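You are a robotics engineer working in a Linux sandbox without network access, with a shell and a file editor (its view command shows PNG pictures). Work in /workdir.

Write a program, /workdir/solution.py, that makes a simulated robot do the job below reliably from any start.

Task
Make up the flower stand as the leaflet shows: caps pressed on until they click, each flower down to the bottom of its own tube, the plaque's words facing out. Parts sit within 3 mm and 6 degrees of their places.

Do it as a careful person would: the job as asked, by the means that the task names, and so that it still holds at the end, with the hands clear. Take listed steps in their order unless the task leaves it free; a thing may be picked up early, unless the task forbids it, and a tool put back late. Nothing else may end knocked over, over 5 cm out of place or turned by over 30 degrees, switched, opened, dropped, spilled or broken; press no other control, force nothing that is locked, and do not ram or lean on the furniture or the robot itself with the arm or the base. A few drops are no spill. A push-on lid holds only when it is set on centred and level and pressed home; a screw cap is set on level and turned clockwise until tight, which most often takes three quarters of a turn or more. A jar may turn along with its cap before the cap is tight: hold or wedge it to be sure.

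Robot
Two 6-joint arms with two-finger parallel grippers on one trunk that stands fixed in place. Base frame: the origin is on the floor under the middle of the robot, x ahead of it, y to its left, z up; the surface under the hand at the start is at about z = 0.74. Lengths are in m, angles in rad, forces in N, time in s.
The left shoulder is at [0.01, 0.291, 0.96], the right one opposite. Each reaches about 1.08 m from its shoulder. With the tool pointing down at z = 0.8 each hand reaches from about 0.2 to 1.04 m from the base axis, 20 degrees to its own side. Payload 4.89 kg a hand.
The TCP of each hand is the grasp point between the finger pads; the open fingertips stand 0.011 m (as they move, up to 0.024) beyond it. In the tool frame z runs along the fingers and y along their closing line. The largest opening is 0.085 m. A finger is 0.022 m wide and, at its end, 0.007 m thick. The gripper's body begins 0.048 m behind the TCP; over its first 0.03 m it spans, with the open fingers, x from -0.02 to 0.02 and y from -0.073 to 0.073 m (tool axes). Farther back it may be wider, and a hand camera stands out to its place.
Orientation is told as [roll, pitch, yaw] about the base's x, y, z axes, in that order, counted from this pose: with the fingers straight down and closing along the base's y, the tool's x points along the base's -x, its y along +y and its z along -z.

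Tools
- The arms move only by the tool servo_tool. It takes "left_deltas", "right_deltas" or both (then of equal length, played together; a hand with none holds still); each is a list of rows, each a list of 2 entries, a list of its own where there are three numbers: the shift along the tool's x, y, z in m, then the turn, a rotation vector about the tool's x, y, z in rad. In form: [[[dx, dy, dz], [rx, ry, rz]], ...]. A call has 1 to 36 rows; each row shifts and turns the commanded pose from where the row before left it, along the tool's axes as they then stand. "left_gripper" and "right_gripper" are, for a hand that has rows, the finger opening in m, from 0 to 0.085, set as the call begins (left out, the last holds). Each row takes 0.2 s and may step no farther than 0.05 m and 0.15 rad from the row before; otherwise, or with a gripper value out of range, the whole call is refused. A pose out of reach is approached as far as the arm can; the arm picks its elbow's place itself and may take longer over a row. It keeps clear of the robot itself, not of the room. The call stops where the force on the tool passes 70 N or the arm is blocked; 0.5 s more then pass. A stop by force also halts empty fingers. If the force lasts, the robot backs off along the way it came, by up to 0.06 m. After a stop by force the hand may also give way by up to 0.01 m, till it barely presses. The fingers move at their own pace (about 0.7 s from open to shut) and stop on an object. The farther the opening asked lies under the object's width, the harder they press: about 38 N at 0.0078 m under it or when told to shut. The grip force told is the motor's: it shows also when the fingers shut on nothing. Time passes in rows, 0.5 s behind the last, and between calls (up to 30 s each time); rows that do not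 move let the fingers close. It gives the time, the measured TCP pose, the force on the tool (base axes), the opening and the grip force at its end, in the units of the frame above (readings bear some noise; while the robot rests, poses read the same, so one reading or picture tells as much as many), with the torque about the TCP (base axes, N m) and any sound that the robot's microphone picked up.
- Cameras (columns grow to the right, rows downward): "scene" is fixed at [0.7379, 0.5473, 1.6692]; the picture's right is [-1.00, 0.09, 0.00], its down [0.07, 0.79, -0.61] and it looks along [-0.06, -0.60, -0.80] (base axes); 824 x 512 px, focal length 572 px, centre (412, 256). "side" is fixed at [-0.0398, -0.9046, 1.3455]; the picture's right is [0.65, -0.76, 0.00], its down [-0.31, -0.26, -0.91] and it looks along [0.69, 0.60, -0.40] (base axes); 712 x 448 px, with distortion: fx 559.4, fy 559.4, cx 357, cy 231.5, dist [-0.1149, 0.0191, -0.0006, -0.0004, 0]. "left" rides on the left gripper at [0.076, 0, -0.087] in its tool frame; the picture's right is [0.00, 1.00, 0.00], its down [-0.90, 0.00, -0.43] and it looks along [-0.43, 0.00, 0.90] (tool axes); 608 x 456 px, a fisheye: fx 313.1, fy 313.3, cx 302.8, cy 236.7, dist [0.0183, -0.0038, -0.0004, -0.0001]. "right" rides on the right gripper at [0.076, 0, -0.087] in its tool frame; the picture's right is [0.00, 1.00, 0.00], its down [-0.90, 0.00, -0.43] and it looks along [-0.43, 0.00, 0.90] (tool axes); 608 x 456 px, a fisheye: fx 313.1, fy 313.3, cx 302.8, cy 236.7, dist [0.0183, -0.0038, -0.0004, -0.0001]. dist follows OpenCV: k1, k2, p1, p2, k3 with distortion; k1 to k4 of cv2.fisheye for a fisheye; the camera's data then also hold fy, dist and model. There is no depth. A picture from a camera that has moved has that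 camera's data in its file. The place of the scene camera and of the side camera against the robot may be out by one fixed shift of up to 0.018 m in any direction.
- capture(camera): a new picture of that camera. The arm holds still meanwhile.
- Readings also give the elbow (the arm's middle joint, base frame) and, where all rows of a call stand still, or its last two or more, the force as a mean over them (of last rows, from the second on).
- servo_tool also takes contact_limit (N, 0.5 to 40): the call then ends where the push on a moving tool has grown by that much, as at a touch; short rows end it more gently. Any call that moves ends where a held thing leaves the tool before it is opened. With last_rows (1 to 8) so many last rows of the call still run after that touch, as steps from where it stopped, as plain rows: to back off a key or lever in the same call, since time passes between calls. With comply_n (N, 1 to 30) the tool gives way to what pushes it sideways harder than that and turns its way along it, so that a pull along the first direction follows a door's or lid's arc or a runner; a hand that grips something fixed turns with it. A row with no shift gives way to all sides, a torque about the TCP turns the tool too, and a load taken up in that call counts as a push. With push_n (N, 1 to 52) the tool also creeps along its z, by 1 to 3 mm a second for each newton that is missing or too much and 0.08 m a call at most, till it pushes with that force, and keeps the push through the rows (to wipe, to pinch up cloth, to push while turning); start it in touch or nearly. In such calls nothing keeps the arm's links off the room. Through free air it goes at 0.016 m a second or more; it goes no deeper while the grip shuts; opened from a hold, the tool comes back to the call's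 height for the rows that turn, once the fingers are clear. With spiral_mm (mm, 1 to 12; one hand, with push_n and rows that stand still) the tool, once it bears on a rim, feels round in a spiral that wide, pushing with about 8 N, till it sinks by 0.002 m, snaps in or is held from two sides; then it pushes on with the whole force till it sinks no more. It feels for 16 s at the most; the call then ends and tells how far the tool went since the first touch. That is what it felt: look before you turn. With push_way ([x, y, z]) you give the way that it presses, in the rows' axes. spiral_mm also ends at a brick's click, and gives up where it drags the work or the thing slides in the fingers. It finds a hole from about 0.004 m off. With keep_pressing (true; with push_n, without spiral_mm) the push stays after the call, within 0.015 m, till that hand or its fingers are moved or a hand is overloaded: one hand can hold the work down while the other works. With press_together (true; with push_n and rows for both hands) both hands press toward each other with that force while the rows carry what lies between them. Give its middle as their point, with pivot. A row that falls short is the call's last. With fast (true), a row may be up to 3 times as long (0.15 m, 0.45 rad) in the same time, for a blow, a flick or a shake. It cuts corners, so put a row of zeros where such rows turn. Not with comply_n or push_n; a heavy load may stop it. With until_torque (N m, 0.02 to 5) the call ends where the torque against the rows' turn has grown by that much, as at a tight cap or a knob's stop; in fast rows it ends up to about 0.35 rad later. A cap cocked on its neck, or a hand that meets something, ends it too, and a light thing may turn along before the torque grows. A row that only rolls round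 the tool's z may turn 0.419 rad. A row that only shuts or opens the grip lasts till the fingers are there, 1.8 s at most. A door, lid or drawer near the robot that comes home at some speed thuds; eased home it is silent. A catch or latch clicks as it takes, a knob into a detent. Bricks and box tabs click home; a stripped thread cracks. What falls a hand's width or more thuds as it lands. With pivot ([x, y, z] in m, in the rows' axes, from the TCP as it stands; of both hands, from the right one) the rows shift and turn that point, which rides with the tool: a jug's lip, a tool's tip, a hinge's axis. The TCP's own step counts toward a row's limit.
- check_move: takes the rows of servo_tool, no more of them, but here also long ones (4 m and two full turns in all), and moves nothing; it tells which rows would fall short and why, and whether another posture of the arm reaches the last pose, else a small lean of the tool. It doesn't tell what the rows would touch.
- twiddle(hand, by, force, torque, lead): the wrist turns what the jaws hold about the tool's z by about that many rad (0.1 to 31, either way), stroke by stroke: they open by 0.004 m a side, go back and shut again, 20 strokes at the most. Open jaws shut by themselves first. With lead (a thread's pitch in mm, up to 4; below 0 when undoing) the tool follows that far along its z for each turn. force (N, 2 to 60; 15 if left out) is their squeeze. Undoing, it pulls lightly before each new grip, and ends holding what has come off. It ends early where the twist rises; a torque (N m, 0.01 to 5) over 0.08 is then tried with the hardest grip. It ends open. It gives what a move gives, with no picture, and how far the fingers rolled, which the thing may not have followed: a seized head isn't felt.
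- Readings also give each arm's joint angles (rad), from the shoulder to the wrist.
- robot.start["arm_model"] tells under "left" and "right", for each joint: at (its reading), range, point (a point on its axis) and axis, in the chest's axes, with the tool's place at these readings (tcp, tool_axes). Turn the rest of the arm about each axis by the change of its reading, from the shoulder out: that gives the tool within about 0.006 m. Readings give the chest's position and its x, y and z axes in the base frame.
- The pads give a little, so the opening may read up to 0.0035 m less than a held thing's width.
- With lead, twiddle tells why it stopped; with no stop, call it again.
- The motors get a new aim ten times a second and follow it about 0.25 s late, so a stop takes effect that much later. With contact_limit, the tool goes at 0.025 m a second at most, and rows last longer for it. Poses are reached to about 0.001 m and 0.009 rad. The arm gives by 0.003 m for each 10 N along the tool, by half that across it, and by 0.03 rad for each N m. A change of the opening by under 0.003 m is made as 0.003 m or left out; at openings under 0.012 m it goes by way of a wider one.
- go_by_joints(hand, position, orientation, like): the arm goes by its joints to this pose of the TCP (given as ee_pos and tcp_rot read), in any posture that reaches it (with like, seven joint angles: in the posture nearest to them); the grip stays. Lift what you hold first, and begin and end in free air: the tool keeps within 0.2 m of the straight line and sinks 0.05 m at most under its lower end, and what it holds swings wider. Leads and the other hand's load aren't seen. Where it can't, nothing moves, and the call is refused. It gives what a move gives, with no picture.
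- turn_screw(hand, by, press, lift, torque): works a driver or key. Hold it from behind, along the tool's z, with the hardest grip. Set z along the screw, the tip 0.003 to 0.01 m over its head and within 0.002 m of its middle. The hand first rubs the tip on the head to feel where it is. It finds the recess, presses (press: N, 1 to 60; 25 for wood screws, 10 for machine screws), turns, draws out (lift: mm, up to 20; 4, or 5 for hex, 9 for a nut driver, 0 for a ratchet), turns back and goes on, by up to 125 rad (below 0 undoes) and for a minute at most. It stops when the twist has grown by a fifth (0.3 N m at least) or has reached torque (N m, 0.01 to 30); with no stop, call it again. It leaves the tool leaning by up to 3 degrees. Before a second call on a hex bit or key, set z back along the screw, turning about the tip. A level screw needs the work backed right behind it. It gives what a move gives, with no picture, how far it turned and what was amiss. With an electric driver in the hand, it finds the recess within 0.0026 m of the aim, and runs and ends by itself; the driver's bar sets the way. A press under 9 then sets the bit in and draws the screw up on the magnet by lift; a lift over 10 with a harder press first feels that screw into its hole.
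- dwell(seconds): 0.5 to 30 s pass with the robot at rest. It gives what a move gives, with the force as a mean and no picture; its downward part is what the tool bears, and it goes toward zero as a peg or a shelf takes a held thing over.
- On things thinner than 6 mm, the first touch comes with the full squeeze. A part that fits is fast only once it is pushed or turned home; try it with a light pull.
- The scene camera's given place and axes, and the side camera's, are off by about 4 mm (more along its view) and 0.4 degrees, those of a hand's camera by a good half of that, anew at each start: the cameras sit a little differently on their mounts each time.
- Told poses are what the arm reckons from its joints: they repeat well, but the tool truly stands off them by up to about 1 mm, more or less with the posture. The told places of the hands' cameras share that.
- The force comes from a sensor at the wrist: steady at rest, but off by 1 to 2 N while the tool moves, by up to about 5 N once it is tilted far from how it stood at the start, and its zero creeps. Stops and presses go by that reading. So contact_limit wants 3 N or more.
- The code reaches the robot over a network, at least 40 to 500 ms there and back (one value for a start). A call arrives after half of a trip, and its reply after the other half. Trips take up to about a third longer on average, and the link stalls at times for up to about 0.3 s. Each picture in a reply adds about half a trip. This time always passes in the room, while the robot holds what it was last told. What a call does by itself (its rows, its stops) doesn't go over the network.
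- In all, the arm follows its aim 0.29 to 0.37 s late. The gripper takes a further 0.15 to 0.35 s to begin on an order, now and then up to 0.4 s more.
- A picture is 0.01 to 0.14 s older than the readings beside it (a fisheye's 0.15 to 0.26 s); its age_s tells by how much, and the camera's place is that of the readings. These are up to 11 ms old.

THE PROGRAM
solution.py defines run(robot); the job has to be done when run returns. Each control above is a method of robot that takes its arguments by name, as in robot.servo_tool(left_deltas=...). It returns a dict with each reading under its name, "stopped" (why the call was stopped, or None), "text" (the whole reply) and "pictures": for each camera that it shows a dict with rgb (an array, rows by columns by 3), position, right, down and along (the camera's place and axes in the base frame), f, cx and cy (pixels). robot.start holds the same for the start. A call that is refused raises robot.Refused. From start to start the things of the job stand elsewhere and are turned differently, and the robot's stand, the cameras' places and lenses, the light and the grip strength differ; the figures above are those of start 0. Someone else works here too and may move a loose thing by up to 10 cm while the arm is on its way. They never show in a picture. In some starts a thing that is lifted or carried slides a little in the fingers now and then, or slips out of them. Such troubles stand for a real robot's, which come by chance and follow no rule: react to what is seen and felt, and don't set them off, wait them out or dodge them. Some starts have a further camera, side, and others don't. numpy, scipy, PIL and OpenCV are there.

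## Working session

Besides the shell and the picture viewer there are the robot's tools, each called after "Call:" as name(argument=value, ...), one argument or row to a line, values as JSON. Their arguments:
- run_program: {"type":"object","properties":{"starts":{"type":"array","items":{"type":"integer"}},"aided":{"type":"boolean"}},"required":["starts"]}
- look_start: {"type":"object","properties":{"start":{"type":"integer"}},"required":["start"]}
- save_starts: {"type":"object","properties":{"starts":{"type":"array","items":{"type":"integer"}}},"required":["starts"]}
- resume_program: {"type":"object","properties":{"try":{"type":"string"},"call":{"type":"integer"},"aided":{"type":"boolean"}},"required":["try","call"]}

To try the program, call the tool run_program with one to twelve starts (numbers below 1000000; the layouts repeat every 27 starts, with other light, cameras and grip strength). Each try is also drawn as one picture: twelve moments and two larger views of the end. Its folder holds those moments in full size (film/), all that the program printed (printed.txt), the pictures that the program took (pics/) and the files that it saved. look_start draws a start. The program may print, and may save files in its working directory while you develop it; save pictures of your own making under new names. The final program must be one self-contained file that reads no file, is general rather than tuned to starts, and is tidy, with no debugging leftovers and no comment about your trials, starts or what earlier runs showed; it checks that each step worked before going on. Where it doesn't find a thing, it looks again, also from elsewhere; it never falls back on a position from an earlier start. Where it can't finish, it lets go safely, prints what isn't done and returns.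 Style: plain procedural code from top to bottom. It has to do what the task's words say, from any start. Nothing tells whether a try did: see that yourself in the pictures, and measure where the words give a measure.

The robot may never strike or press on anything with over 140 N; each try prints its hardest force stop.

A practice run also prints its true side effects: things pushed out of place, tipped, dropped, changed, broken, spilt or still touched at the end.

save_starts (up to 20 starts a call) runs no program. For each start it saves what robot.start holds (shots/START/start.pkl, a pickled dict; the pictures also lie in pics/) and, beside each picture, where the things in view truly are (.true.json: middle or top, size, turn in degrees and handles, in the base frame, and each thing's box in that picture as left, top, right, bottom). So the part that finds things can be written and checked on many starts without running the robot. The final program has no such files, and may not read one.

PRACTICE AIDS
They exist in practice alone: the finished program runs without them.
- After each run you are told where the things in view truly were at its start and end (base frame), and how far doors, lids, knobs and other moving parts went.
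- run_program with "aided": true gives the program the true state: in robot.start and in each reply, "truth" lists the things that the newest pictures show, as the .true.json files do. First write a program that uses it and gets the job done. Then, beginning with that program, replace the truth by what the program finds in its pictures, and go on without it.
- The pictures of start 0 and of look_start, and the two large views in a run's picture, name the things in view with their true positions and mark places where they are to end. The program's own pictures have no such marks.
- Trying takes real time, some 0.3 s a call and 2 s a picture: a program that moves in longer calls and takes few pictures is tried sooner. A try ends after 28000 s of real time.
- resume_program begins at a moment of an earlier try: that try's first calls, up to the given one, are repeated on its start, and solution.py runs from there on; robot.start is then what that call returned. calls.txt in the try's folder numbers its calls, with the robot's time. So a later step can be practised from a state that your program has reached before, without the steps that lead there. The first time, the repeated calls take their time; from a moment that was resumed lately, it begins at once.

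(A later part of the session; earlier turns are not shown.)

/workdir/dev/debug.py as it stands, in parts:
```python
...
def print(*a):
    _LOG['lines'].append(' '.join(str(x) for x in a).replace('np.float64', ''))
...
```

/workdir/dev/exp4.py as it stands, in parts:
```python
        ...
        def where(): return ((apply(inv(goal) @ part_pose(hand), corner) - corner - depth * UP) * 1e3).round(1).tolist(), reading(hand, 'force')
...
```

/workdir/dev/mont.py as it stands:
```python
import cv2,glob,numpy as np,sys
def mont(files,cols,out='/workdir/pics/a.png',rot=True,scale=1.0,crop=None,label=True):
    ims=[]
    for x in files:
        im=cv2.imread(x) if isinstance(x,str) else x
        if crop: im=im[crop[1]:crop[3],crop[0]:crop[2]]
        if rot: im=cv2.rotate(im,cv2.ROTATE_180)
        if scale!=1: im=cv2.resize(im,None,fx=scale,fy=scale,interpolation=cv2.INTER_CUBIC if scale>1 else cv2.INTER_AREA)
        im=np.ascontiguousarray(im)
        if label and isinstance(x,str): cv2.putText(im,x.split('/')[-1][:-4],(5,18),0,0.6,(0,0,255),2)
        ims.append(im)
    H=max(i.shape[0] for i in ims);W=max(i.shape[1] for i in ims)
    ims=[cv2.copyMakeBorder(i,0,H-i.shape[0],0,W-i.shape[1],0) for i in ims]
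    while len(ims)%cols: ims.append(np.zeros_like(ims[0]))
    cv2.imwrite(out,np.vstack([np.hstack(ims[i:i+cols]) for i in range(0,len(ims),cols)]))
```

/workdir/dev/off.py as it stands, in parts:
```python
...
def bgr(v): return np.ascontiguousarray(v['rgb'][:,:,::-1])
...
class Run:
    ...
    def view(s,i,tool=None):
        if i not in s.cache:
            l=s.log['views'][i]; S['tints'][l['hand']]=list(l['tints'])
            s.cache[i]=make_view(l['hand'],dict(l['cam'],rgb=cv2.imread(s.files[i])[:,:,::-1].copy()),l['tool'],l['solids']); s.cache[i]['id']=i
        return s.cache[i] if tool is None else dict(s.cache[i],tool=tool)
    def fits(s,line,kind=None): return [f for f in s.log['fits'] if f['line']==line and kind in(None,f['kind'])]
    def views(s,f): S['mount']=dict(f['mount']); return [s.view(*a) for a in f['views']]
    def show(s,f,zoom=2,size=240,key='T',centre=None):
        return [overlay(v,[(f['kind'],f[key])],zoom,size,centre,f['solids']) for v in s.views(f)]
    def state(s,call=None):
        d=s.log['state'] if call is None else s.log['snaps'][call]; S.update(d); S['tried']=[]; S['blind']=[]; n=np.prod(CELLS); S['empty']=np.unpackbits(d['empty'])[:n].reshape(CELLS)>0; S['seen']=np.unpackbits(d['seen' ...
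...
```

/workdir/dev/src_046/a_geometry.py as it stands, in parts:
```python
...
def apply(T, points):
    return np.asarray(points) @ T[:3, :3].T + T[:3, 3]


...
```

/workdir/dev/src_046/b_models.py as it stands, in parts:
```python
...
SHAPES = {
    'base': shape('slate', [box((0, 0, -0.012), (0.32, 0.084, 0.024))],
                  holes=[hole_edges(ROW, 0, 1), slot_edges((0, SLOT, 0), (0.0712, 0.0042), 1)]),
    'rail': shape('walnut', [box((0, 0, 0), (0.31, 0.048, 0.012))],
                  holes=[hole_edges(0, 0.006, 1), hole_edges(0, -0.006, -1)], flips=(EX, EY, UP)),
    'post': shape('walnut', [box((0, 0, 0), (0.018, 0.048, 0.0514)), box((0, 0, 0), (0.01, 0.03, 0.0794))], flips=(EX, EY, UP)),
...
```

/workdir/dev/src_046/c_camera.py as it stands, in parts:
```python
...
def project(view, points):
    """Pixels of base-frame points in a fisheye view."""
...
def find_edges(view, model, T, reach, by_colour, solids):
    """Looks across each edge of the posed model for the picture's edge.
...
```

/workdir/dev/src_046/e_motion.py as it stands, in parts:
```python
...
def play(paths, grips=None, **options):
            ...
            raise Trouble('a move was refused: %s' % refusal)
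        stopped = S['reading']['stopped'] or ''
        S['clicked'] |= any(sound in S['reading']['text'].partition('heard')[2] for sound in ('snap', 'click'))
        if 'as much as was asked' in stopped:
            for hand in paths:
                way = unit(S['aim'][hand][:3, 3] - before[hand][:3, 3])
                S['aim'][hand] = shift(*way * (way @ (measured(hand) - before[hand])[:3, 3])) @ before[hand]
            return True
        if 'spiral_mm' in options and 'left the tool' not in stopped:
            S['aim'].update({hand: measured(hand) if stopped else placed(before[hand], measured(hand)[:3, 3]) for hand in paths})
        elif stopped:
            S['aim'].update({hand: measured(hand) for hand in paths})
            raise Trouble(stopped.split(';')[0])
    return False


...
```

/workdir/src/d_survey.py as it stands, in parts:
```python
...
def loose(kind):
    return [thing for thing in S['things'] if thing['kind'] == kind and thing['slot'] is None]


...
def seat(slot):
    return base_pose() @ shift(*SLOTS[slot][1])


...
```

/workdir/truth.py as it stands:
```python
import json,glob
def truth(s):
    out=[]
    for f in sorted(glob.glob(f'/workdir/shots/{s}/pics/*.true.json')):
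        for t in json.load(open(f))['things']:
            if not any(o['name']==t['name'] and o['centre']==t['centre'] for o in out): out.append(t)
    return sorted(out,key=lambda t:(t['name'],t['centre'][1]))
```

View /workdir/pics/a.png

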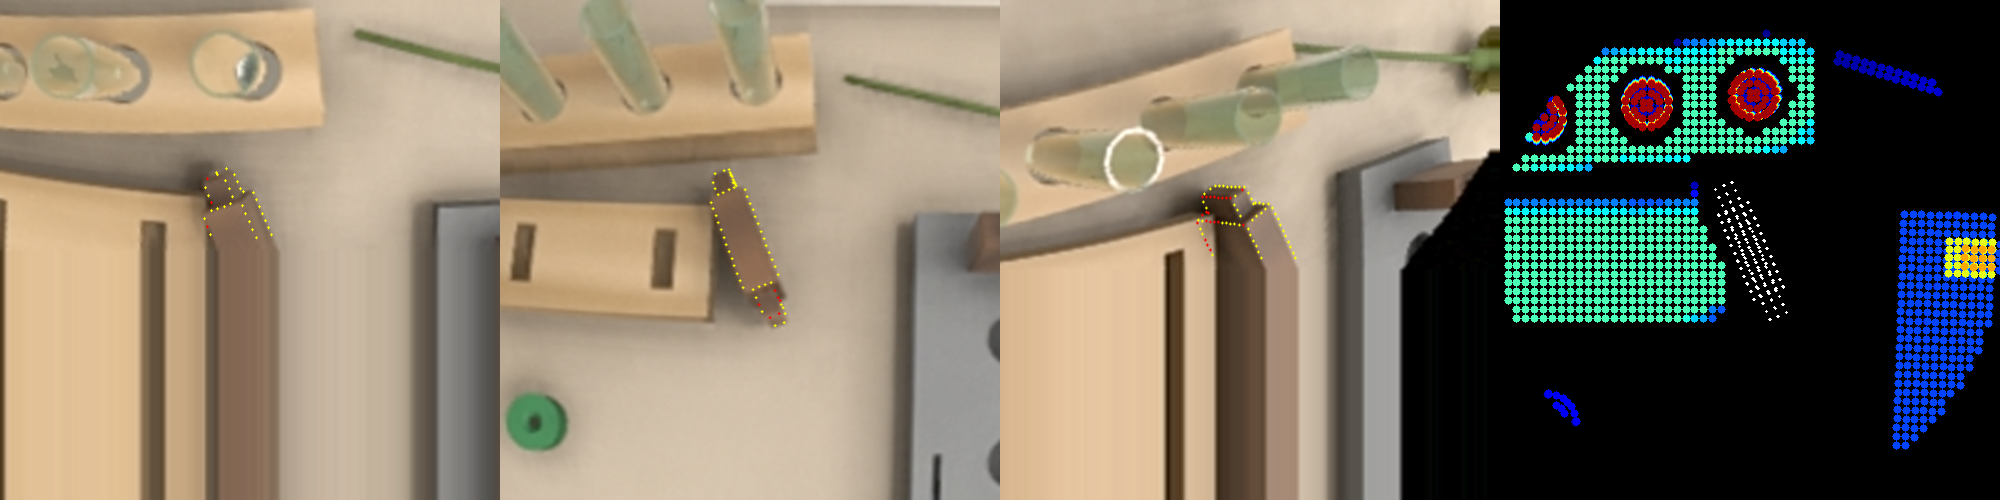

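```bash
cd /workdir; for s in 59; do grep -v "  base \[" runs/049_start$s/log.txt | sed 's/  */ /g' | cut -c1-130 | awk '/FILL 4 /{p=1} p' | head -190; done
```

```text
82 FILL 4 tube call 350 t 804
83 look tube 0.71 [ 2. 28.2]
84 plan left 0.02 [0.885 0.223 0.864] 1 0.049 [0. 0. 1.]
85 there 76 0.76
86 grip 25.6 40.2
87 put 0 0
89 mate 0.92 [0.6, 0.2]
90 measure 0.84 [ 0.3 -0.7 -0.7] [-6.4 -7.2 0. ]
92 mate 0.87 [0.7, 0.0]
93 measure 0.82 [ 0.1 0.3 -0.2] [ 1.6 5.1 -0. ]
94 lower True 12.1 [-0.1, -0.2, 0.8] 25.2
95 spiral 
96 lower True 11.8 [-0.2, -0.3, 0.7] 25.2
97 spiral 
98 lower False 0.1 [-0.3, -0.7, 9.7] 25.2
99 short 3.2 8 [-0.4, -0.3, -0.9]
101 seated [(0.61), (0.47), (0.49)] [-0.2 -0.1 0.9] 1.2
102 FILL 5 tube call 392 t 920
103 look tube 0.69 [ 1.2 15.6]
104 plan left 0.05 [0.881 0.282 0.864] 2 0.049 [0. 0. 1.]
105 there 76 0.76
106 grip 25.6 40.0
107 put 0 0
109 mate 0.82 [0.7, 0.2]
110 measure 0.83 [-0.5 -0.7 0.3] [-5.4 1.2 -0. ]
112 mate 0.82 [0.7, 0.2]
113 measure 0.85 [ 0.3 0.1 -0.6] [3. 6.1 0. ]
114 lower True 12.0 [0.1, -0.9, 0.2] 25.2
115 spiral 
116 lower True 11.7 [0.4, -1.9, 0.5] 25.2
117 spiral 
118 lower True 11.1 [0.2, -0.7, 0.6] 24.4
120 mate 0.85 [0.5, 0.8]
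121 measure 0.91 [-1.1 0.4 1.1] [1.4 0.4 0. ]
122 lower True 1.5 [-0.2, -0.3, 0.4] 24.4
124 seated [(0.62), (0.51), (0.49)] [ 0.5 -0. 0.5] 0.3
125 FILL 6 tube call 446 t 1055
126 look tube 0.71 [ 2. 18.8]
127 plan left 0.21 [0.886 0.165 0.863] 16 0.049 [0. 0. 1.]
128 there 76 0.72
129 grip 25.2 39.6
130 put 15 0
132 mate 0.79 [0.5, 0.9]
133 measure 0.55 [-1.9 0.1 1.4] [-1.7 7.9 0. ]
135 mate 0.82 [0.5, 0.7]
136 measure 0.61 [ 0.1 -0.1 -14.3] [ 2.1 22.1 0. ]
137 lower False -0.9 [-1.0, -0.5, 1.8] 25.2
139 seated [(0.48), (0.45), (0.57)] [-0.2 0.3 -0.5] 0.9
140 FILL 7 tube call 489 t 1141
141 look tube 0.43 [ 0.8 14.7]
142 plan left 0.26 [0.891 0.103 0.863] 16 0.049 [0. 0. 1.]
143 there 76 0.66
144 grip 24.4 40.0
145 put 15 0
147 mate 0.81 [0.2, 0.7]
148 measure 0.74 [-0.4 -0.1 2.5] [ -0. -34.1 0. ]
150 mate 0.81 [0.2, 0.7]
151 measure 0.75 [-0.7 0.2 -0.3] [-0.6 5.1 0. ]
152 lower True 0.0 [-0.5, -1.0, -0.1] 23.9
154 seated [(0.65), (0.38), (0.45)] [0.9 0.6 0.5] 0.7
156 seated [(0.72), (0.37), (0.35)] [-0.1 1.3 1. ] 0.1
157 FILL 8 cap call 540 t 1239
158 look cap 0.9 [0.9 1.6]
159 plan left 0.06 [0.572 0.144 0.768] 0 0.055 [0. 0. 1.]
160 there 71 0.83
161 grip 16.4 39.9
162 put 0 0
164 mate 0.65 [0.4, 0.7]
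166 mate 0.52 [0.0, 1.8]
167 measure 0.68 [-0.5 -0.1 0.5] [ -0.1 -13.7 -0. ]
168 lower True 2.9 [0.2, -1.3, 1.3] 30.4
169 press True [-0.9, -0.5, 24.3]
171 seated [(0.9), (0.48), (0.4)] [0.7 0.7 0.3] 0.7
172 FILL 9 cap call 583 t 1320
173 short 3.5 8 [1.0, -0.1, 0.9]
174 look cap 0.91 [0.8 8.4]
175 plan right 0.05 [0.72 0.125 0.767] 0 0.055 [0. 0. 1.]
176 there 71 0.83
177 grip 17.2 40.0
178 put 0 0
180 mate 0.76 [0.6, 0.0]
182 mate 0.7 [0.1, -0.6]
183 measure 0.88 [ 1.1 0.4 -3.5] [ -0.7 -19.8 0. ]
184 lower True 1.3 [1.0, 0.2, 2.0] 30.0
185 press True [0.7, 0.8, 25.0]
187 seated [(0.93), (0.41), (0.41)] [ 0.6 0. -0.2] 0.5
188 FILL 10 cap call 623 t 1395
189 look cap 0.92 [0.4 6.7]
190 plan left 0.19 [0.676 0.37 0.768] 15 0.055 [0. 0. 1.]
191 there 72 0.91
192 grip 16.4 40.0
193 put 15 0
195 mate 0.56 [-0.5, -0.5]
196 measure 0.78 [ 0.4 0. -1. ] [-0.4 62. -0. ]
198 mate 0.62 [-0.3, -1.0]
199 measure 0.72 [-0. 0.3 -0.3] [ 0.4 -3.2 0. ]
200 TROUBLE the left hand met something
201 put down [0.553 0.22 0.768] 19
202 short 4.0 5 [0.1, -0.2, -0.4]
203 base found 0.9
204 missing []
205 FILL 10 cap call 686 t 1517
206 short 3.9 3 [0.7, 0.6, 0.1]
207 look cap 0.92 [ 0.9 12.3]
208 plan left 0.2 [0.555 0.222 0.768] 15 0.055 [0. 0. 1.]
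209 there 73 0.91
210 grip 17.2 39.7
211 put 15 0
213 mate 0.48 [0.1, 0.3]
214 measure 0.83 [ 0.6 0.3 -1.4] [ -0.5 -110.4 -0. ]
216 mate 0.46 [-0.3, 0.4]
217 measure 0.8 [ 0. -0.1 -0.4] [ 0.2 26. -0. ]
218 TROUBLE the left hand met something
219 put down [0.557 0.399 0.769] 10
220 short 4.5 7 [-0.2, -0.2, 0.2]
221 base found 0.92
222 missing ['daisy']
223 base found 0.95
224 missing []
225 FILL 10 cap call 800 t 1750
226 look cap 0.91 [ 0.5 14.5]
227 plan left 0.19 [0.555 0.397 0.768] 15 0.055 [0. 0. 1.]
228 there 72 0.91
229 grip 16.4 40.0
230 put 15 0
232 mate 0.43 [-0.8, -0.0]
233 measure 0.75 [ 0.1 0.1 -0.1] [0.2 3.5 0. ]
235 mate 0.48 [-0.1, 0.2]
236 measure 0.79 [-0.1 0.2 -0.3] [ 0. -0.4 -0. ]
237 TROUBLE the left hand met something
238 put down [0.555 0.22 0.768] 15
239 short 3.1 11 [-0.4, -0.5, 0.1]
240 base found 0.9
241 missing ['daisy']
242 short 3.2 4 [-0.1, -1.4, -1.3]
243 short 3.0 3 [-2.0, 0.1, -1.0]
244 base found 0.93
245 missing []
246 FILL 10 cap call 913 t 1988
247 look cap 0.9 [ 0.4 15.1]
248 plan left 0.19 [0.555 0.219 0.768] 15 0.055 [0. 0. 1.]
249 there 73 0.89
250 grip 17.2 39.6
251 put 15 0
253 mate 0.49 [-0.6, -0.6]
254 measure 0.84 [-1. 0.1 -0.2] [-0.3 13.2 0. ]
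256 mate 0.5 [-0.6, -0.9]
257 measure 0.83 [-0.4 0.1 -0.2] [ 1. -3.2 0. ]
258 TROUBLE the left hand met something
259 put down [0.556 0.22 0.768] 15
260 short 3.5 10 [-0.2, -0.3, 0.3]
261 base found 0.89
262 missing []
263 FILL 10 cap call 972 t 2104
264 look cap 0.91 [ 0.7 11.1]
265 plan left 0.21 [0.555 0.219 0.768] 15 0.055 [0. 0. 1.]
266 there 73 0.91
267 grip 17.2 40.0
268 put 15 0
270 mate 0.5 [-0.8, -0.6]
271 measure 0.82 [ 0.5 0.1 -2.1] [ 0.3 -117.8 0. ]
273 mate 0.62 [-0.9, 0.0]
274 measure 0.84 [-0.3 0.2 0.6] [-0.7 20.1 0. ]
275 TROUBLE the left hand met something
276 put down [0.557 0.399 0.769] 9
277 base found 0.9
278 missing []
279 FILL 10 cap call 1031 t 2214
280 look cap 0.91 [ 0.4 20. ]
281 plan left 0.19 [0.556 0.398 0.768] 15 0.055 [0. 0. 1.]
282 there 73 0.89
283 grip 16.4 39.5
284 put 15 0
285 short 3.2 11 [-2.6, -1.1, 0.7]
287 mate 0.48 [-1.5, 0.2]
288 measure 0.84 [-2. 0.2 0.8] [-0.2 13.1 0. ]
290 mate 0.51 [-0.7, 0.1]
291 measure 0.87 [ 0.4 0.1 -0.1] [ 0.2 -4.9 0. ]
292 TROUBLE the left hand met something
293 put down [0.556 0.22 0.766] 16
294 short 2.4 17 [-0.3, -0.6, 0.3]
295 short 3.8 4 [0.3, 1.4, -0.2]
296 base found 0.89
297 missing []
298 FILL 10 cap call 1097 t 2342
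299 look cap 0.91 [ 1. 15.5]
300 plan left 0.19 [0.556 0.219 0.768] 15 0.055 [0. 0. 1.]
301 there 73 0.91
302 grip 17.2 39.5
303 put 15 0
```

```bash
cd /workdir; for s in 146; do grep -v "  base \[" runs/049_start$s/log.txt | sed 's/  */ /g' | cut -c1-130 | awk '/FILL 10 /{p=1} p' | head -75; done
```

```text
175 FILL 10 cap call 563 t 990
176 short 3.1 5 [-0.5, 0.0, -0.8]
177 look cap 0.88 [2. 2.4]
178 plan left 0.05 [0.744 0.545 0.769] 0 0.055 [0. 0. 1.]
179 there 71 0.83
180 grip 18.0 30.8
181 put 0 0
183 mate 0.74 [1.0, -0.2]
185 mate 0.6 [0.2, 0.2]
186 measure 0.72 [ 1.8 -0.5 -2.5] [ 0.5 4.3 -0. ]
187 lower True 2.3 [0.2, 0.4, 1.1] 31.6
188 press True [0.8, -0.2, 2.6]
190 seated [(0.89), (0.29), (0.36)] [ 0.8 0.8 -0.3] 0.6
191 FILL 11 cap call 601 t 1045
192 look cap 0.91 [2.5 3.8]
193 plan left 0.07 [0.707 0.242 0.768] 0 0.055 [0. 0. 1.]
194 there 71 0.87
195 grip 17.2 30.6
196 put 0 0
198 mate 0.34 [0.2, -1.2]
200 mate 0.36 [0.7, -0.1]
201 lower True 11.5 [0.6, 0.5, 0.6] 17.2
202 lower True 11.5 [0.1, 0.3, 1.1] 17.2
204 mate 0.53 [0.3, 0.1]
205 lower True 11.4 [0.2, 0.1, 0.8] 17.2
206 lower True 11.4 [0.3, -0.1, 1.4] 17.2
208 mate 0.48 [0.2, 0.2]
209 lower True 11.6 [0.3, 0.3, 1.1] 17.2
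210 lower True 11.6 [0.2, 0.1, 0.9] 17.2
212 mate 0.6 [0.2, -0.1]
213 lower True 11.5 [0.2, 0.2, 0.2] 17.2
214 lower True 11.3 [-0.1, 0.2, 1.1] 17.2
216 mate 0.46 [0.1, -0.8]
217 lower True 11.5 [0.3, 0.2, 0.6] 17.2
218 lower True 11.5 [0.0, 0.0, 1.0] 17.2
220 mate 0.4 [0.3, -0.8]
221 lower True 11.3 [0.1, 0.1, 0.7] 17.2
222 lower True 11.3 [0.1, 0.2, 1.1] 17.2
224 mate 0.5 [0.5, -0.6]
225 lower True 11.5 [0.4, 0.6, 0.9] 17.2
226 lower True 11.5 [0.3, -0.2, 0.8] 17.2
227 TROUBLE the cap does not go in
228 put down [0.53 0.01 0.767] 0
229 base found 0.96
230 missing ['carnation']
231 short 3.0 2 [0.2, -0.1, -0.1]
232 base found 0.88
233 missing []
234 FILL 11 cap call 779 t 1336
235 look cap 0.94 [0.7 9.9]
236 plan right 0.05 [0.531 0.011 0.766] 0 0.055 [0. 0. 1.]
237 there 72 0.85
238 grip 18.0 30.8
239 put 0 0
241 mate 0.47 [-1.1, 1.3]
243 mate 0.42 [-0.8, 1.1]
244 lower True 8.9 [-1.0, -0.5, 0.6] 17.2
245 lower True 8.9 [-0.7, 0.0, 0.9] 17.2
247 mate 0.43 [-0.7, 0.9]
248 lower True 8.9 [-0.7, -0.2, 1.0] 17.2
249 lower True 8.9 [-1.1, -0.3, 1.2] 17.2
251 mate 0.42 [-0.2, -0.5]
252 lower True 8.7 [-0.5, -0.1, 0.8] 17.2
253 lower True 8.7 [-0.6, -0.4, 1.3] 17.2
255 mate 0.38 [-0.2, -0.2]
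256 lower True 8.7 [-0.6, 0.3, 0.9] 17.2
257 lower True 8.7 [-0.1, -0.7, 0.7] 17.2
259 mate 0.44 [-0.2, 1.0]
260 lower True 8.7 [-0.6, -0.3, 0.8] 17.2
261 lower True 8.7 [-0.6, -0.6, 0.7] 17.2
263 mate 0.38 [0.1, -0.1]
264 lower True 8.7 [-0.9, -0.5, 0.3] 17.2
265 lower True 8.7 [-0.3, -0.8, 0.8] 17.2
267 mate 0.46 [0.2, -1.0]
268 lower True 8.6 [0.1, -0.2, 0.9] 17.2
```

```bash
cd /workdir; grep -v "  base \[" runs/049_start146/log.txt | sed 's/  */ /g' | cut -c1-130 | awk '/FILL 7 /{p=1} /FILL 8 /{p=0} p' | head -75; cat > /tmp/t.py <<'E'
exec(open('/workdir/dev/off.py').read())
R=Run('049_start146'); R.state(601)
P=seat(11)[:3,3]
ims=[]
for l in (191,192,197,199,203,240,242):
  for i,v in enumerate(R.log['views']):
    if v['line']==l:
        w=R.view(i); c=project(w,P if l>192 else np.array([0.707,0.242,0.747]))
        ims.append(cv2.resize(cv2.getRectSubPix(bgr(w),(150,150),tuple(map(float,c))),None,fx=2.5,fy=2.5,interpolation=cv2.INTER_CUBIC))
mont(ims[:12],4)
E
python /tmp/t.py
```

```text
111 FILL 7 tube call 364 t 674
112 look tube 0.45 [ 0.4 20.2]
113 plan left 1.43 [0.896 0.234 0.838] 45 0.049 [0. 0. 1.]
114 there 72 0.27
115 look tube 0.53 [ 2.3 21.2]
116 plan left 1.46 [0.894 0.235 0.838] 46 0.049 [0. 0. 1.]
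117 there 72 0.49
118 grip 25.2 30.4
119 put down [0.561 0.19 0.764] 45
120 look tube 0.63 [ 2.1 12.1]
121 plan left 1.69 [0.475 0.189 0.766] 44 0.049 [0. 0. 1.]
122 there 82 0.65
123 grip 25.2 31.4
124 put 45 0
125 short 3.3 9 [-0.4, 0.8, 1.8]
127 mate 0.81 [-0.1, -0.2]
128 measure 0.61 [ 0.3 -0.1 -1.8] [-0.5 22.8 -0. ]
130 mate 0.86 [-0.2, -0.1]
131 measure 0.53 [-0.7 0.4 2. ] [ -0.5 -10.6 -0. ]
132 lower True 0.4 [-1.6, 3.1, 1.9] 25.2
134 seated [(0.38), (0.51), (0.44)] [-0.5 -0. 5.3] 0.9
135 press 12 False -20.9
137 seated [(0.31), (0.26), (0.43)] [ 0.5 0.8 12.9] 1.1
139 seated [(0.37), (0.24), (0.37)] [ 0.6 -1. -0.5] 1.5
141 seated [(0.46), (0.44), (0.5)] [-0.7 -0.8 -0.9] 0.8
143 seated [(0.8), (0.3), (0.36)] [0.1 0.1 0.8] 0.3
```

View /workdir/pics/a.png

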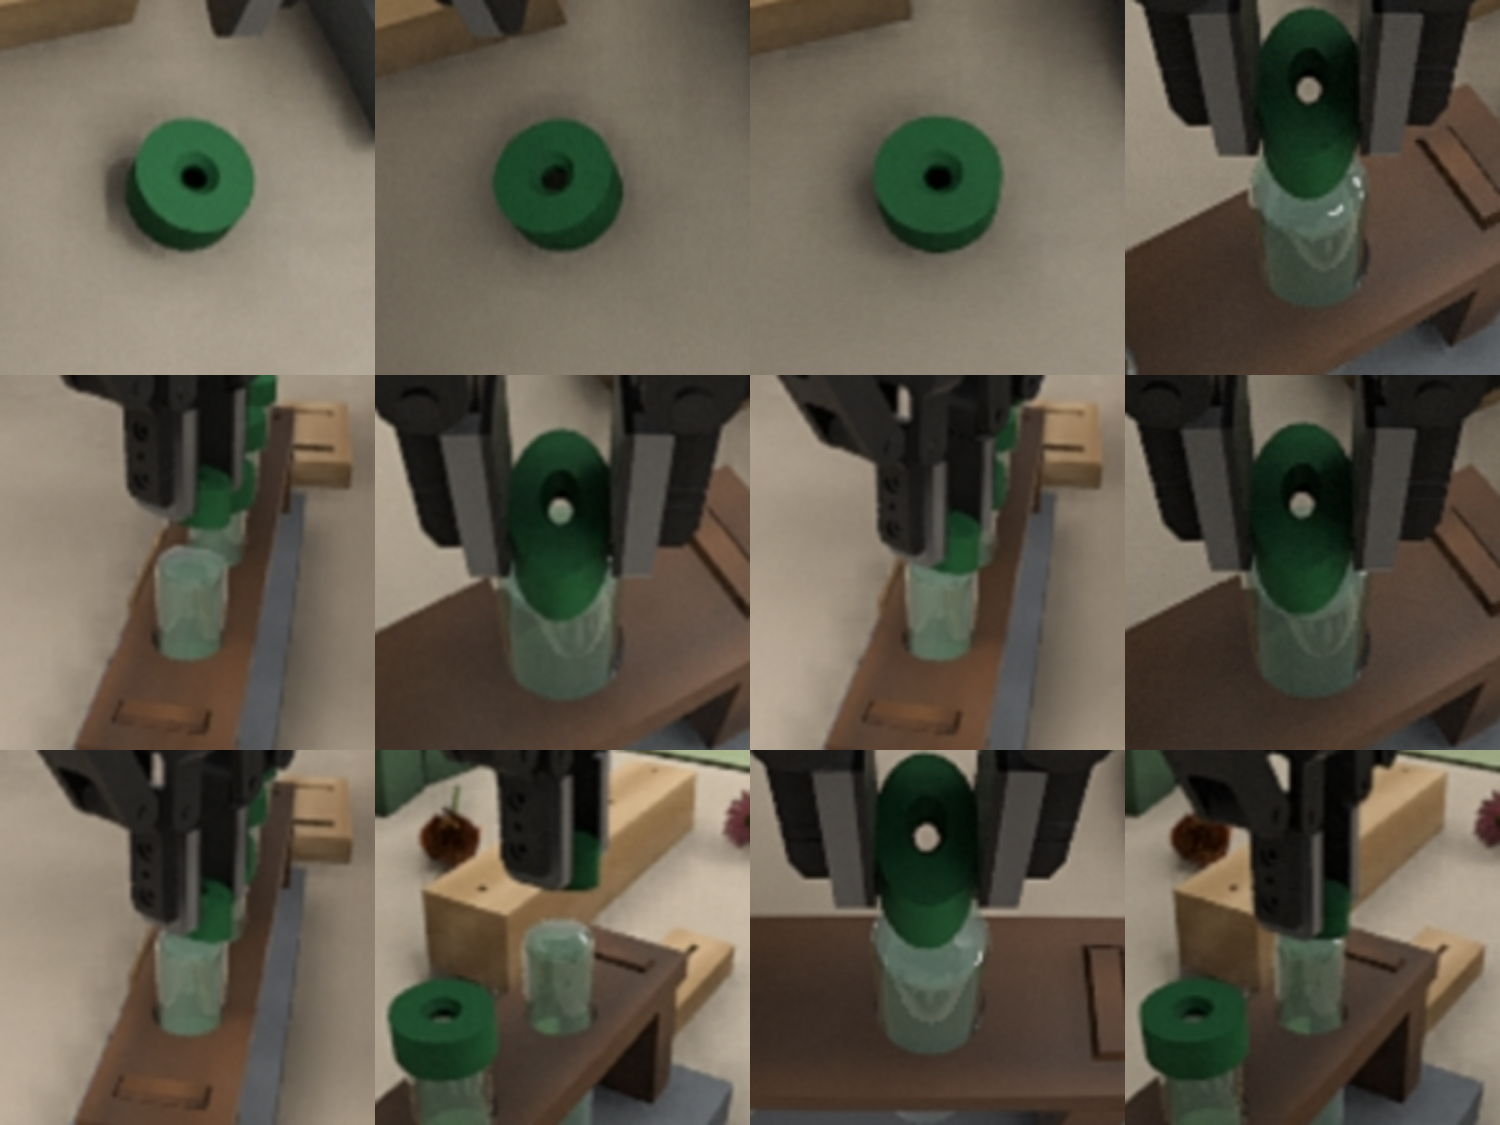

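```bash
cd /workdir; cat dev/stats.py | head -40; cat > /tmp/t.py <<'E'
exec(open('/workdir/dev/off.py').read())
import re,collections
R=Run('049_start146'); R.state(364); print([ (t['T'][:3,3].round(3),t['T'][:3,2].round(2)) for t in loose('tube')])
cnt=collections.Counter(); n=0
for f in sorted(glob.glob('runs/04[12369]_*/log.txt')):
    kind=None; n+=1; sl=[]
    for l in open(f):
        l=l.split(' ',1)[1]
        m=re.match(r'\s*(look|aside|early) (\w+)',l)
        if m: kind=m.group(2)
        if l.startswith('TROUBLE'):
            t=re.sub(r'in row \d+ \(\w+ hand\)','',l.strip()); t=re.sub(r'left hand|right hand','hand',t)
            cnt[(t[8:70],kind if 'left the tool' in t or 'met some' in t else '')]+=1
print(n)
for k,v in sorted(cnt.items()): print(v,k)
E
python /tmp/t.py
```

```text
import sys,glob,re,collections
for pat in sys.argv[1:]:
    st=collections.defaultdict(list)
    for f in sorted(glob.glob('/workdir/runs/'+pat+'*/log.txt')):
        kind=None; n=0
        for l in open(f).read().split('\n')+['0 FILL 0 end']:
            w=l.split()
            if len(w)>1 and w[1]=='FILL':
                if kind: st[kind].append(max(0,n-1))
                kind=w[3] if w[3] in('post','plaque','rail','tube','cap') else 'flower'; n=0; done=False
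            elif len(w)>1 and w[1]=='seated' or len(w)>1 and w[1]=='bloom' or len(w)>1 and w[1]=='TROUBLE': done=True
            elif len(w)>1 and w[1]=='base' and w[2].startswith('[') and kind and not done: n+=1
    print(pat)
    for k,v in st.items(): print('  ',k,sorted(collections.Counter(v).items()))
[(array([0.91, 0.23, 0.81]), array([ 0.01, -0.02, -1.  ]))]
48
7 ('no clear way back for the hand', '')
6 ('no loose carnation was found', '')
1 ('no loose tube was found', '')
1 ('no way to take hold of the cap', '')
22 ('no way to take hold of the carnation', '')
11 ('no way to take hold of the plaque', '')
5 ('no way to take hold of the post', '')
7 ('no way to take hold of the rail', '')
1 ('stopped : the held thing left the tool', 'cap')
5 ('stopped : the held thing left the tool', 'carnation')
2 ('stopped : the held thing left the tool', 'daisy')
4 ('stopped : the held thing left the tool', 'gerbera')
2 ('stopped : the held thing left the tool', 'plaque')
3 ('stopped : the held thing left the tool', 'post')
6 ('stopped : the held thing left the tool', 'rail')
2 ('stopped : the held thing left the tool', 'rose')
1 ('stopped : the held thing left the tool 0.8', 'carnation')
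1 ('stopped : the held thing left the tool 1.5', 'carnation')
5 ('the base is not where it was', '')
4 ('the base was not found', '')
1 ('the cap cannot go in as it is held', '')
7 ('the cap does not go in', '')
5 ('the cap is not where it was seen', '')
1 ('the carnation is not in the fingers', '')
2 ('the gerbera does not go in', '')
1 ('the gerbera has left the fingers', '')
1 ('the gerbera is not where it was seen', '')
8 ('the hand met something', 'cap')
1 ('the hand met something', 'post')
1 ('the plaque does not go in', '')
1 ('the plaque does not sit in its place', '')
2 ('the post does not go in', '')
1 ('the post has left the fingers', '')
1 ('the rail is not where it was seen', '')
3 ('the rose is not where it was seen', '')
1 ('the tube does not go in', '')
```

```bash
cd /workdir; cat > /tmp/t2.py <<'E'
import re,glob,collections,numpy as np
rows=collections.defaultdict(list); meas=collections.defaultdict(list)
for f in sorted(glob.glob('runs/04[2369]_*/log.txt')):
    kind=None
    for l in open(f):
        n,l=l.split(' ',1)
        if l.startswith('FILL'): kind=l.split()[2]
        if l.strip().startswith('seated'):
            v=[float(x) for x in re.findall(r'-?\d+\.?\d*',l)]; rows[kind].append((f[5:-8],n,v))
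        if l.strip().startswith('measure'):
            v=[float(x) for x in re.findall(r'-?\d+\.?\d*',l)]; meas[kind].append((f[5:-8],n,v))
for k,r in rows.items():
    a=np.array([x[2][:3] for x in r]); print(k,len(r),'first',np.percentile(a[:,0],[2,10,50,90]),'margin',np.percentile(a[:,0]-a[:,1:].max(1),[2,10,25,50,90]).round(2))
for x in rows['tube']:
    if x[2][0]-max(x[2][1:3])<0.03: print(x)
for k,r in meas.items():
    a=np.array([x[2][:4] for x in r]); print(k,len(r),'support',np.percentile(a[:,0],[2,10,50,90]),'|dz|',np.percentile(abs(a[:,3]),[50,90,95,99]))
for x in meas['tube']:
    if abs(x[2][3])>4: print(x)
E
python /tmp/t2.py
```

```text
post 77 first [0.8004 0.83   0.85   0.88  ] margin [0.15 0.16 0.18 0.23 0.37]
plaque 38 first [0.5844 0.647  0.72   0.74  ] margin [-0.07 -0.05  0.    0.02  0.09]
rail 39 first [0.72  0.814 0.93  0.97 ] margin [-0.01 -0.01  0.    0.01  0.36]
tube 188 first [0.4748 0.64   0.73   0.83  ] margin [-0.01  0.07  0.11  0.18  0.45]
cap 149 first [0.7696 0.88   0.91   0.932 ] margin [-0.01  0.    0.28  0.45  0.56]
('042_start43', '108', [0.66, 0.53, 0.66, -0.3, 0.3, 0.1, 0.8])
('042_start66', '79', [0.64, 0.46, 0.62, -0.3, -0.1, 0.4, 0.3])
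('049_start146', '134', [0.38, 0.51, 0.44, -0.5, -0.0, 5.3, 0.9])
('049_start146', '137', [0.31, 0.26, 0.43, 0.5, 0.8, 12.9, 1.1])
('049_start146', '139', [0.37, 0.24, 0.37, 0.6, -1.0, -0.5, 1.5])
('049_start146', '141', [0.46, 0.44, 0.5, -0.7, -0.8, -0.9, 0.8])
('049_start54', '94', [0.61, 0.51, 0.59, -0.0, 0.6, 0.9, 0.7])
('049_start59', '139', [0.48, 0.45, 0.57, -0.2, 0.3, -0.5, 0.9])
('049_start71', '132', [0.72, 0.6, 0.7, 0.1, -0.7, 0.3, 0.5])
post 170 support [0.7238 0.8    0.86   0.911 ] |dz| [ 0.3    1.11   1.455 10.489]
plaque 74 support [0.8   0.833 0.89  0.94 ] |dz| [0.4   1.47  1.735 3.98 ]
rail 75 support [0.7248 0.76   0.87   0.93  ] |dz| [0.3   0.8   0.99  1.894]
tube 343 support [0.64 0.71 0.81 0.88] |dz| [0.5 1.4 1.9 2.4]
cap 171 support [0.634 0.72  0.8   0.86 ] |dz| [0.5  1.6  2.1  5.46]
gerbera 85 support [0.5368 0.6    0.76   0.896 ] |dz| [ 0.9    5.04   9.38  10.696]
rose 68 support [0.6208 0.847  0.91   0.93  ] |dz| [0.9   1.96  2.365 3.2  ]
daisy 68 support [0.69  0.72  0.815 0.92 ] |dz| [0.75  2.29  3.065 3.266]
carnation 62 support [0.6866 0.73   0.785  0.91  ] |dz| [0.8  2.48 3.17 4.  ]
('046_start33', '144', [0.71, -1.2, 0.4, -10.9, -4.1, 25.0, -0.0])
('049_start59', '136', [0.61, 0.1, -0.1, -14.3, 2.1, 22.1, 0.0])
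```

```bash
cd /workdir
cat > /tmp/t.py <<'E'
exec(open('/workdir/dev/off.py').read())
R=Run('049_start59')
ims=[]
F=R.fits(136,'tube'); print(len(F)); 
best=max(F,key=lambda f:f['support'])
for f in (F[0],best): print(f['support'],f['T'][:3,3]*1e3); ims+=R.show(f,2,230,centre=F[0]['T'][:3,3]+(0,0,0.01))
F=R.fits(139,'tube')
for f in (F[0],F[2]): print(f['support'],f['T'][:3,3]*1e3); ims+=R.show(f,2,230,centre=F[0]['T'][:3,3]+(0,0,0.02))
mont(ims,4)
E
python /tmp/t.py
```

```text
47
0.5268817204301075 [ 779.97 -107.12  889.11]
0.6138613861386139 [ 779.7  -106.97  875.6 ]
0.47761194029850745 [ 780.1  -107.41  804.9 ]
0.5675675675675675 [ 779.87 -107.66  816.39]
```

View /workdir/pics/a.png

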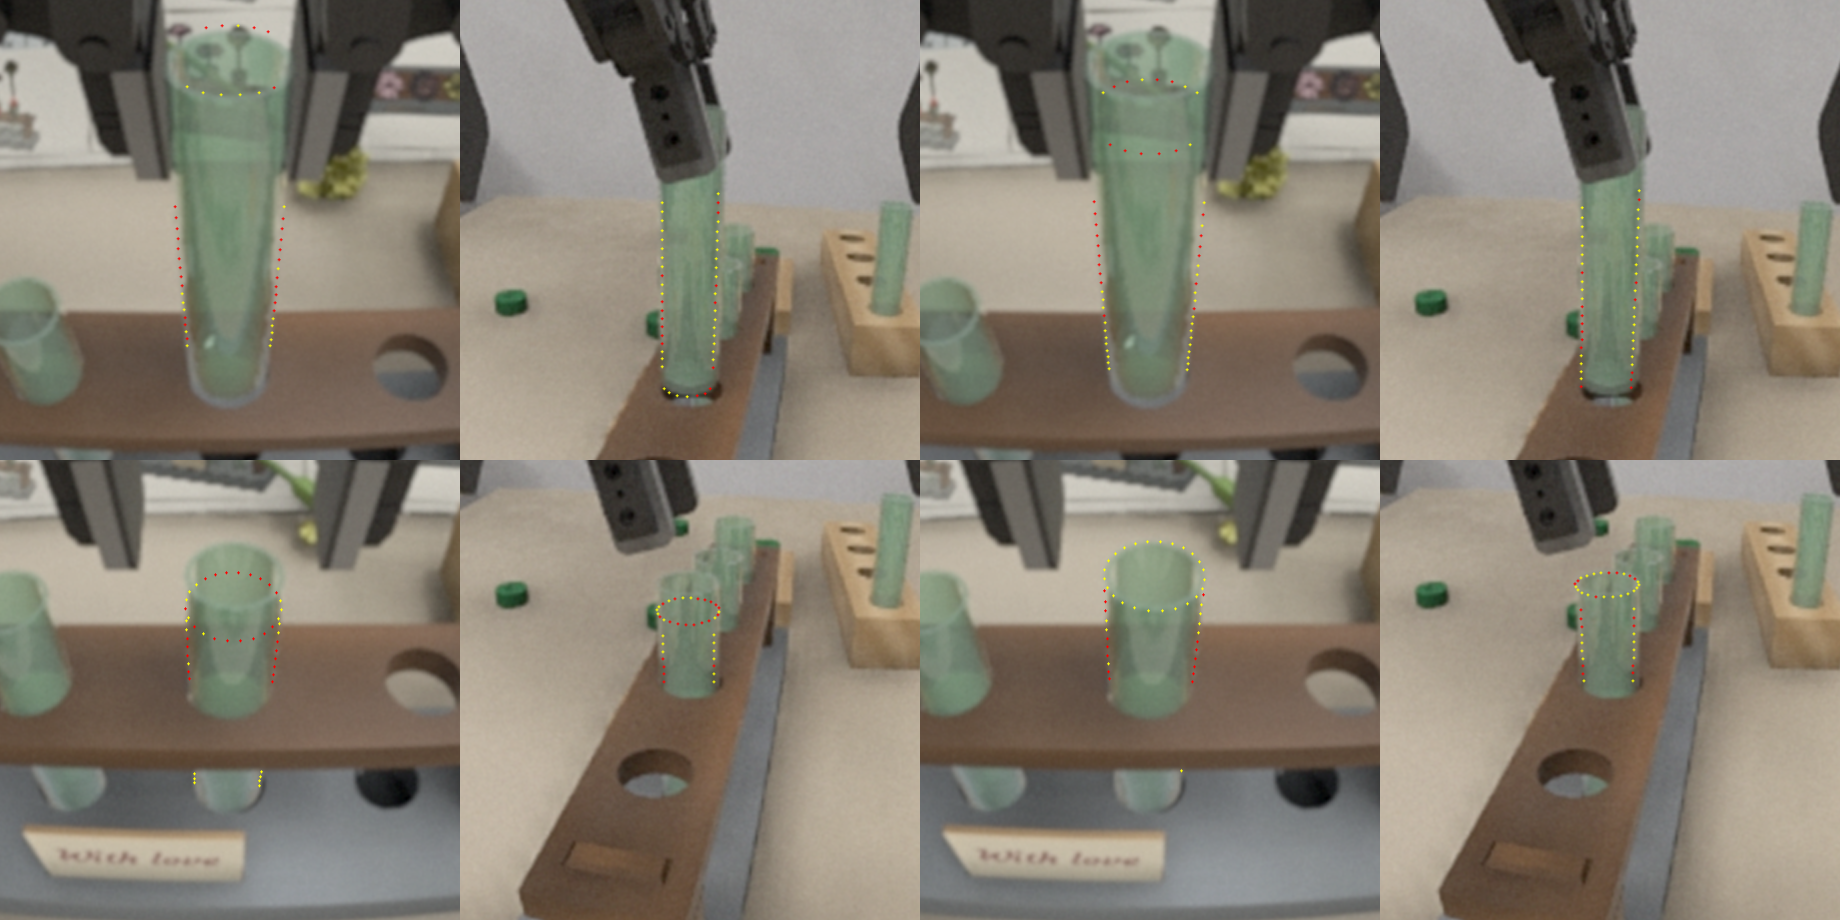

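```bash
cd /workdir; cat > /tmp/t.py <<'E'
exec(open('/workdir/dev/off.py').read())
def sup(R,f):
    V=R.views(f); T=f['T']
    rows=np.vstack([find_edges(v,SHAPES['tube'],T,1.5,False,f['solids']) for v in V])
    met=np.abs(rows[:,6])<0.7*1.5*rows[:,7]
    s=met[rows[:,8]>0].sum()/(rows[:,8].sum()+5)
    z=apply(inv(T),rows[:,:3])[:,2]; rim=met[np.abs(z)>0.057]
    return s,(rim.sum()+5*s)/(len(rim)+5),len(rim)
out=dict(seat=[],hand=[])
for d in sorted(glob.glob('runs/04[69]_*')):
    R=Run(d[5:]); kind=None
    for i,l in enumerate(R.log['lines']):
        if l.startswith('FILL'): kind=l.split()[2]
        F=R.fits(i,'tube')
        if l.strip().startswith('seated') and len(F)==3:
            r=[sup(R,f) for f in F]; out['seat'].append((d[5:],i,r,[f['T'][2,3]-0.8055 for f in F]))
        if l.strip().startswith('measure') and kind=='tube' and len(F)>2:
            r=[sup(R,f) for f in F]; z=np.array([f['T'][2,3]-F[0]['T'][2,3] for f in F]); far=np.abs(z)>0.004
            r=np.array(r); m=(r[:,0]+r[:,1])/2
            print(d[5:],i,'first',r[0].round(2),round(m[0],2),'best far', far.any() and (r[far][m[far].argmax()].round(2), m[far].max().round(2),(z[far][m[far].argmax()]*1e3).round(1)))
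pickle.dump(out,open('/tmp/o.pkl','wb'))
a=np.array([x[2] for x in out['seat']]); z=np.array([x[3] for x in out['seat']]); m=(a[:,:,0]+a[:,:,1])/2
print('right',np.percentile(m[:,0],[0,2,5,10,50]), 'rim', np.percentile(a[:,0,1],[0,2,5,10,50]))
w=np.where(np.abs(z)>0.003,m,0).max(1); print('wrong',np.percentile(w,[50,90,95,98,100]))
for x,mm,ww in zip(out['seat'],m,w):
    if mm[0]-ww<0.15 or mm[0]<0.58: print(x[:2],np.round(x[2],2).tolist(),mm.round(2),np.round(x[3],3)*1e3)
E
time python /tmp/t.py
```

```text
046_start33 144 first [ 0.57  0.73 18.  ] 0.65 best far (array([ 0.55,  0.57, 19.  ]), np.float64(0.56), np.float64(-8.3))
046_start44 115 first [ 0.54  0.57 19.  ] 0.56 best far (array([ 0.35,  0.81, 12.  ]), np.float64(0.58), np.float64(-5.3))
046_start44 120 first [ 0.6   0.87 18.  ] 0.74 best far (array([ 0.35,  0.8 , 11.  ]), np.float64(0.58), np.float64(-4.7))
049_start146 128 first [ 0.59  0.69 27.  ] 0.64 best far (array([ 0.39,  0.44, 29.  ]), np.float64(0.42), np.float64(5.5))
049_start146 131 first [ 0.51  0.28 26.  ] 0.39 best far (array([ 0.59,  0.61, 13.  ]), np.float64(0.6), np.float64(-6.5))
049_start54 131 first [ 0.56  0.58 24.  ] 0.57 best far (array([ 0.58,  0.38, 26.  ]), np.float64(0.48), np.float64(4.4))
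049_start54 134 first [ 0.54  0.62 25.  ] 0.58 best far (array([ 0.61,  0.53, 12.  ]), np.float64(0.57), np.float64(-6.0))
049_start59 133 first [ 0.56  0.77 18.  ] 0.67 best far (array([ 0.54,  0.41, 21.  ]), np.float64(0.48), np.float64(-18.2))
049_start59 136 first [ 0.55  0.56 18.  ] 0.55 best far (array([ 0.59,  0.55, 15.  ]), np.float64(0.57), np.float64(4.3))
right [0.35 0.4  0.47 0.63 0.74] rim [0.33 0.38 0.51 0.64 0.76]
wrong [0.46 0.54 0.57 0.59 0.71]
('046_start33', 86) [[0.62, 0.74, 52.0], [0.55, 0.31, 40.0], [0.59, 0.47, 31.0]] [0.68 0.43 0.53] [ 0.  8. 12.]
('046_start33', 150) [[0.62, 0.58, 56.0], [0.48, 0.22, 56.0], [0.59, 0.44, 56.0]] [0.6  0.35 0.52] [ 0.  5. 12.]
('049_start146', 134) [[0.4, 0.37, 54.0], [0.48, 0.28, 53.0], [0.42, 0.26, 53.0]] [0.38 0.38 0.34] [-0.  5. 12.]
('049_start146', 137) [[0.43, 0.38, 48.0], [0.27, 0.17, 56.0], [0.43, 0.26, 56.0]] [0.41 0.22 0.35] [-0.  7. 13.]
('049_start146', 139) [[0.37, 0.33, 56.0], [0.27, 0.17, 56.0], [0.42, 0.3, 56.0]] [0.35 0.22 0.36] [-1.  7. 13.]
('049_start146', 141) [[0.42, 0.53, 56.0], [0.41, 0.51, 56.0], [0.5, 0.5, 56.0]] [0.48 0.46 0.5 ] [-1.  7. 12.]
('049_start54', 78) [[0.69, 0.71, 56.0], [0.49, 0.37, 50.0], [0.58, 0.52, 39.0]] [0.7  0.43 0.55] [ 1.  5. 11.]
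('049_start54', 94) [[0.61, 0.64, 48.0], [0.5, 0.26, 40.0], [0.61, 0.51, 32.0]] [0.63 0.38 0.56] [ 1.  6. 11.]
('049_start54', 139) [[0.62, 0.63, 63.0], [0.51, 0.42, 61.0], [0.54, 0.5, 61.0]] [0.63 0.46 0.52] [ 1.  9. 12.]
('049_start59', 139) [[0.48, 0.38, 48.0], [0.45, 0.42, 48.0], [0.55, 0.86, 48.0]] [0.43 0.44 0.71] [-1.  5. 11.]
('049_start71', 132) [[0.7, 0.73, 56.0], [0.59, 0.32, 55.0], [0.7, 0.52, 50.0]] [0.71 0.45 0.61] [ 0.  6. 11.]
('049_start74', 115) [[0.66, 0.68, 56.0], [0.54, 0.34, 50.0], [0.62, 0.46, 43.0]] [0.67 0.44 0.54] [ 1.  6. 12.]
real	0m43.745s
user	0m37.757s
sys	0m0.845s
```

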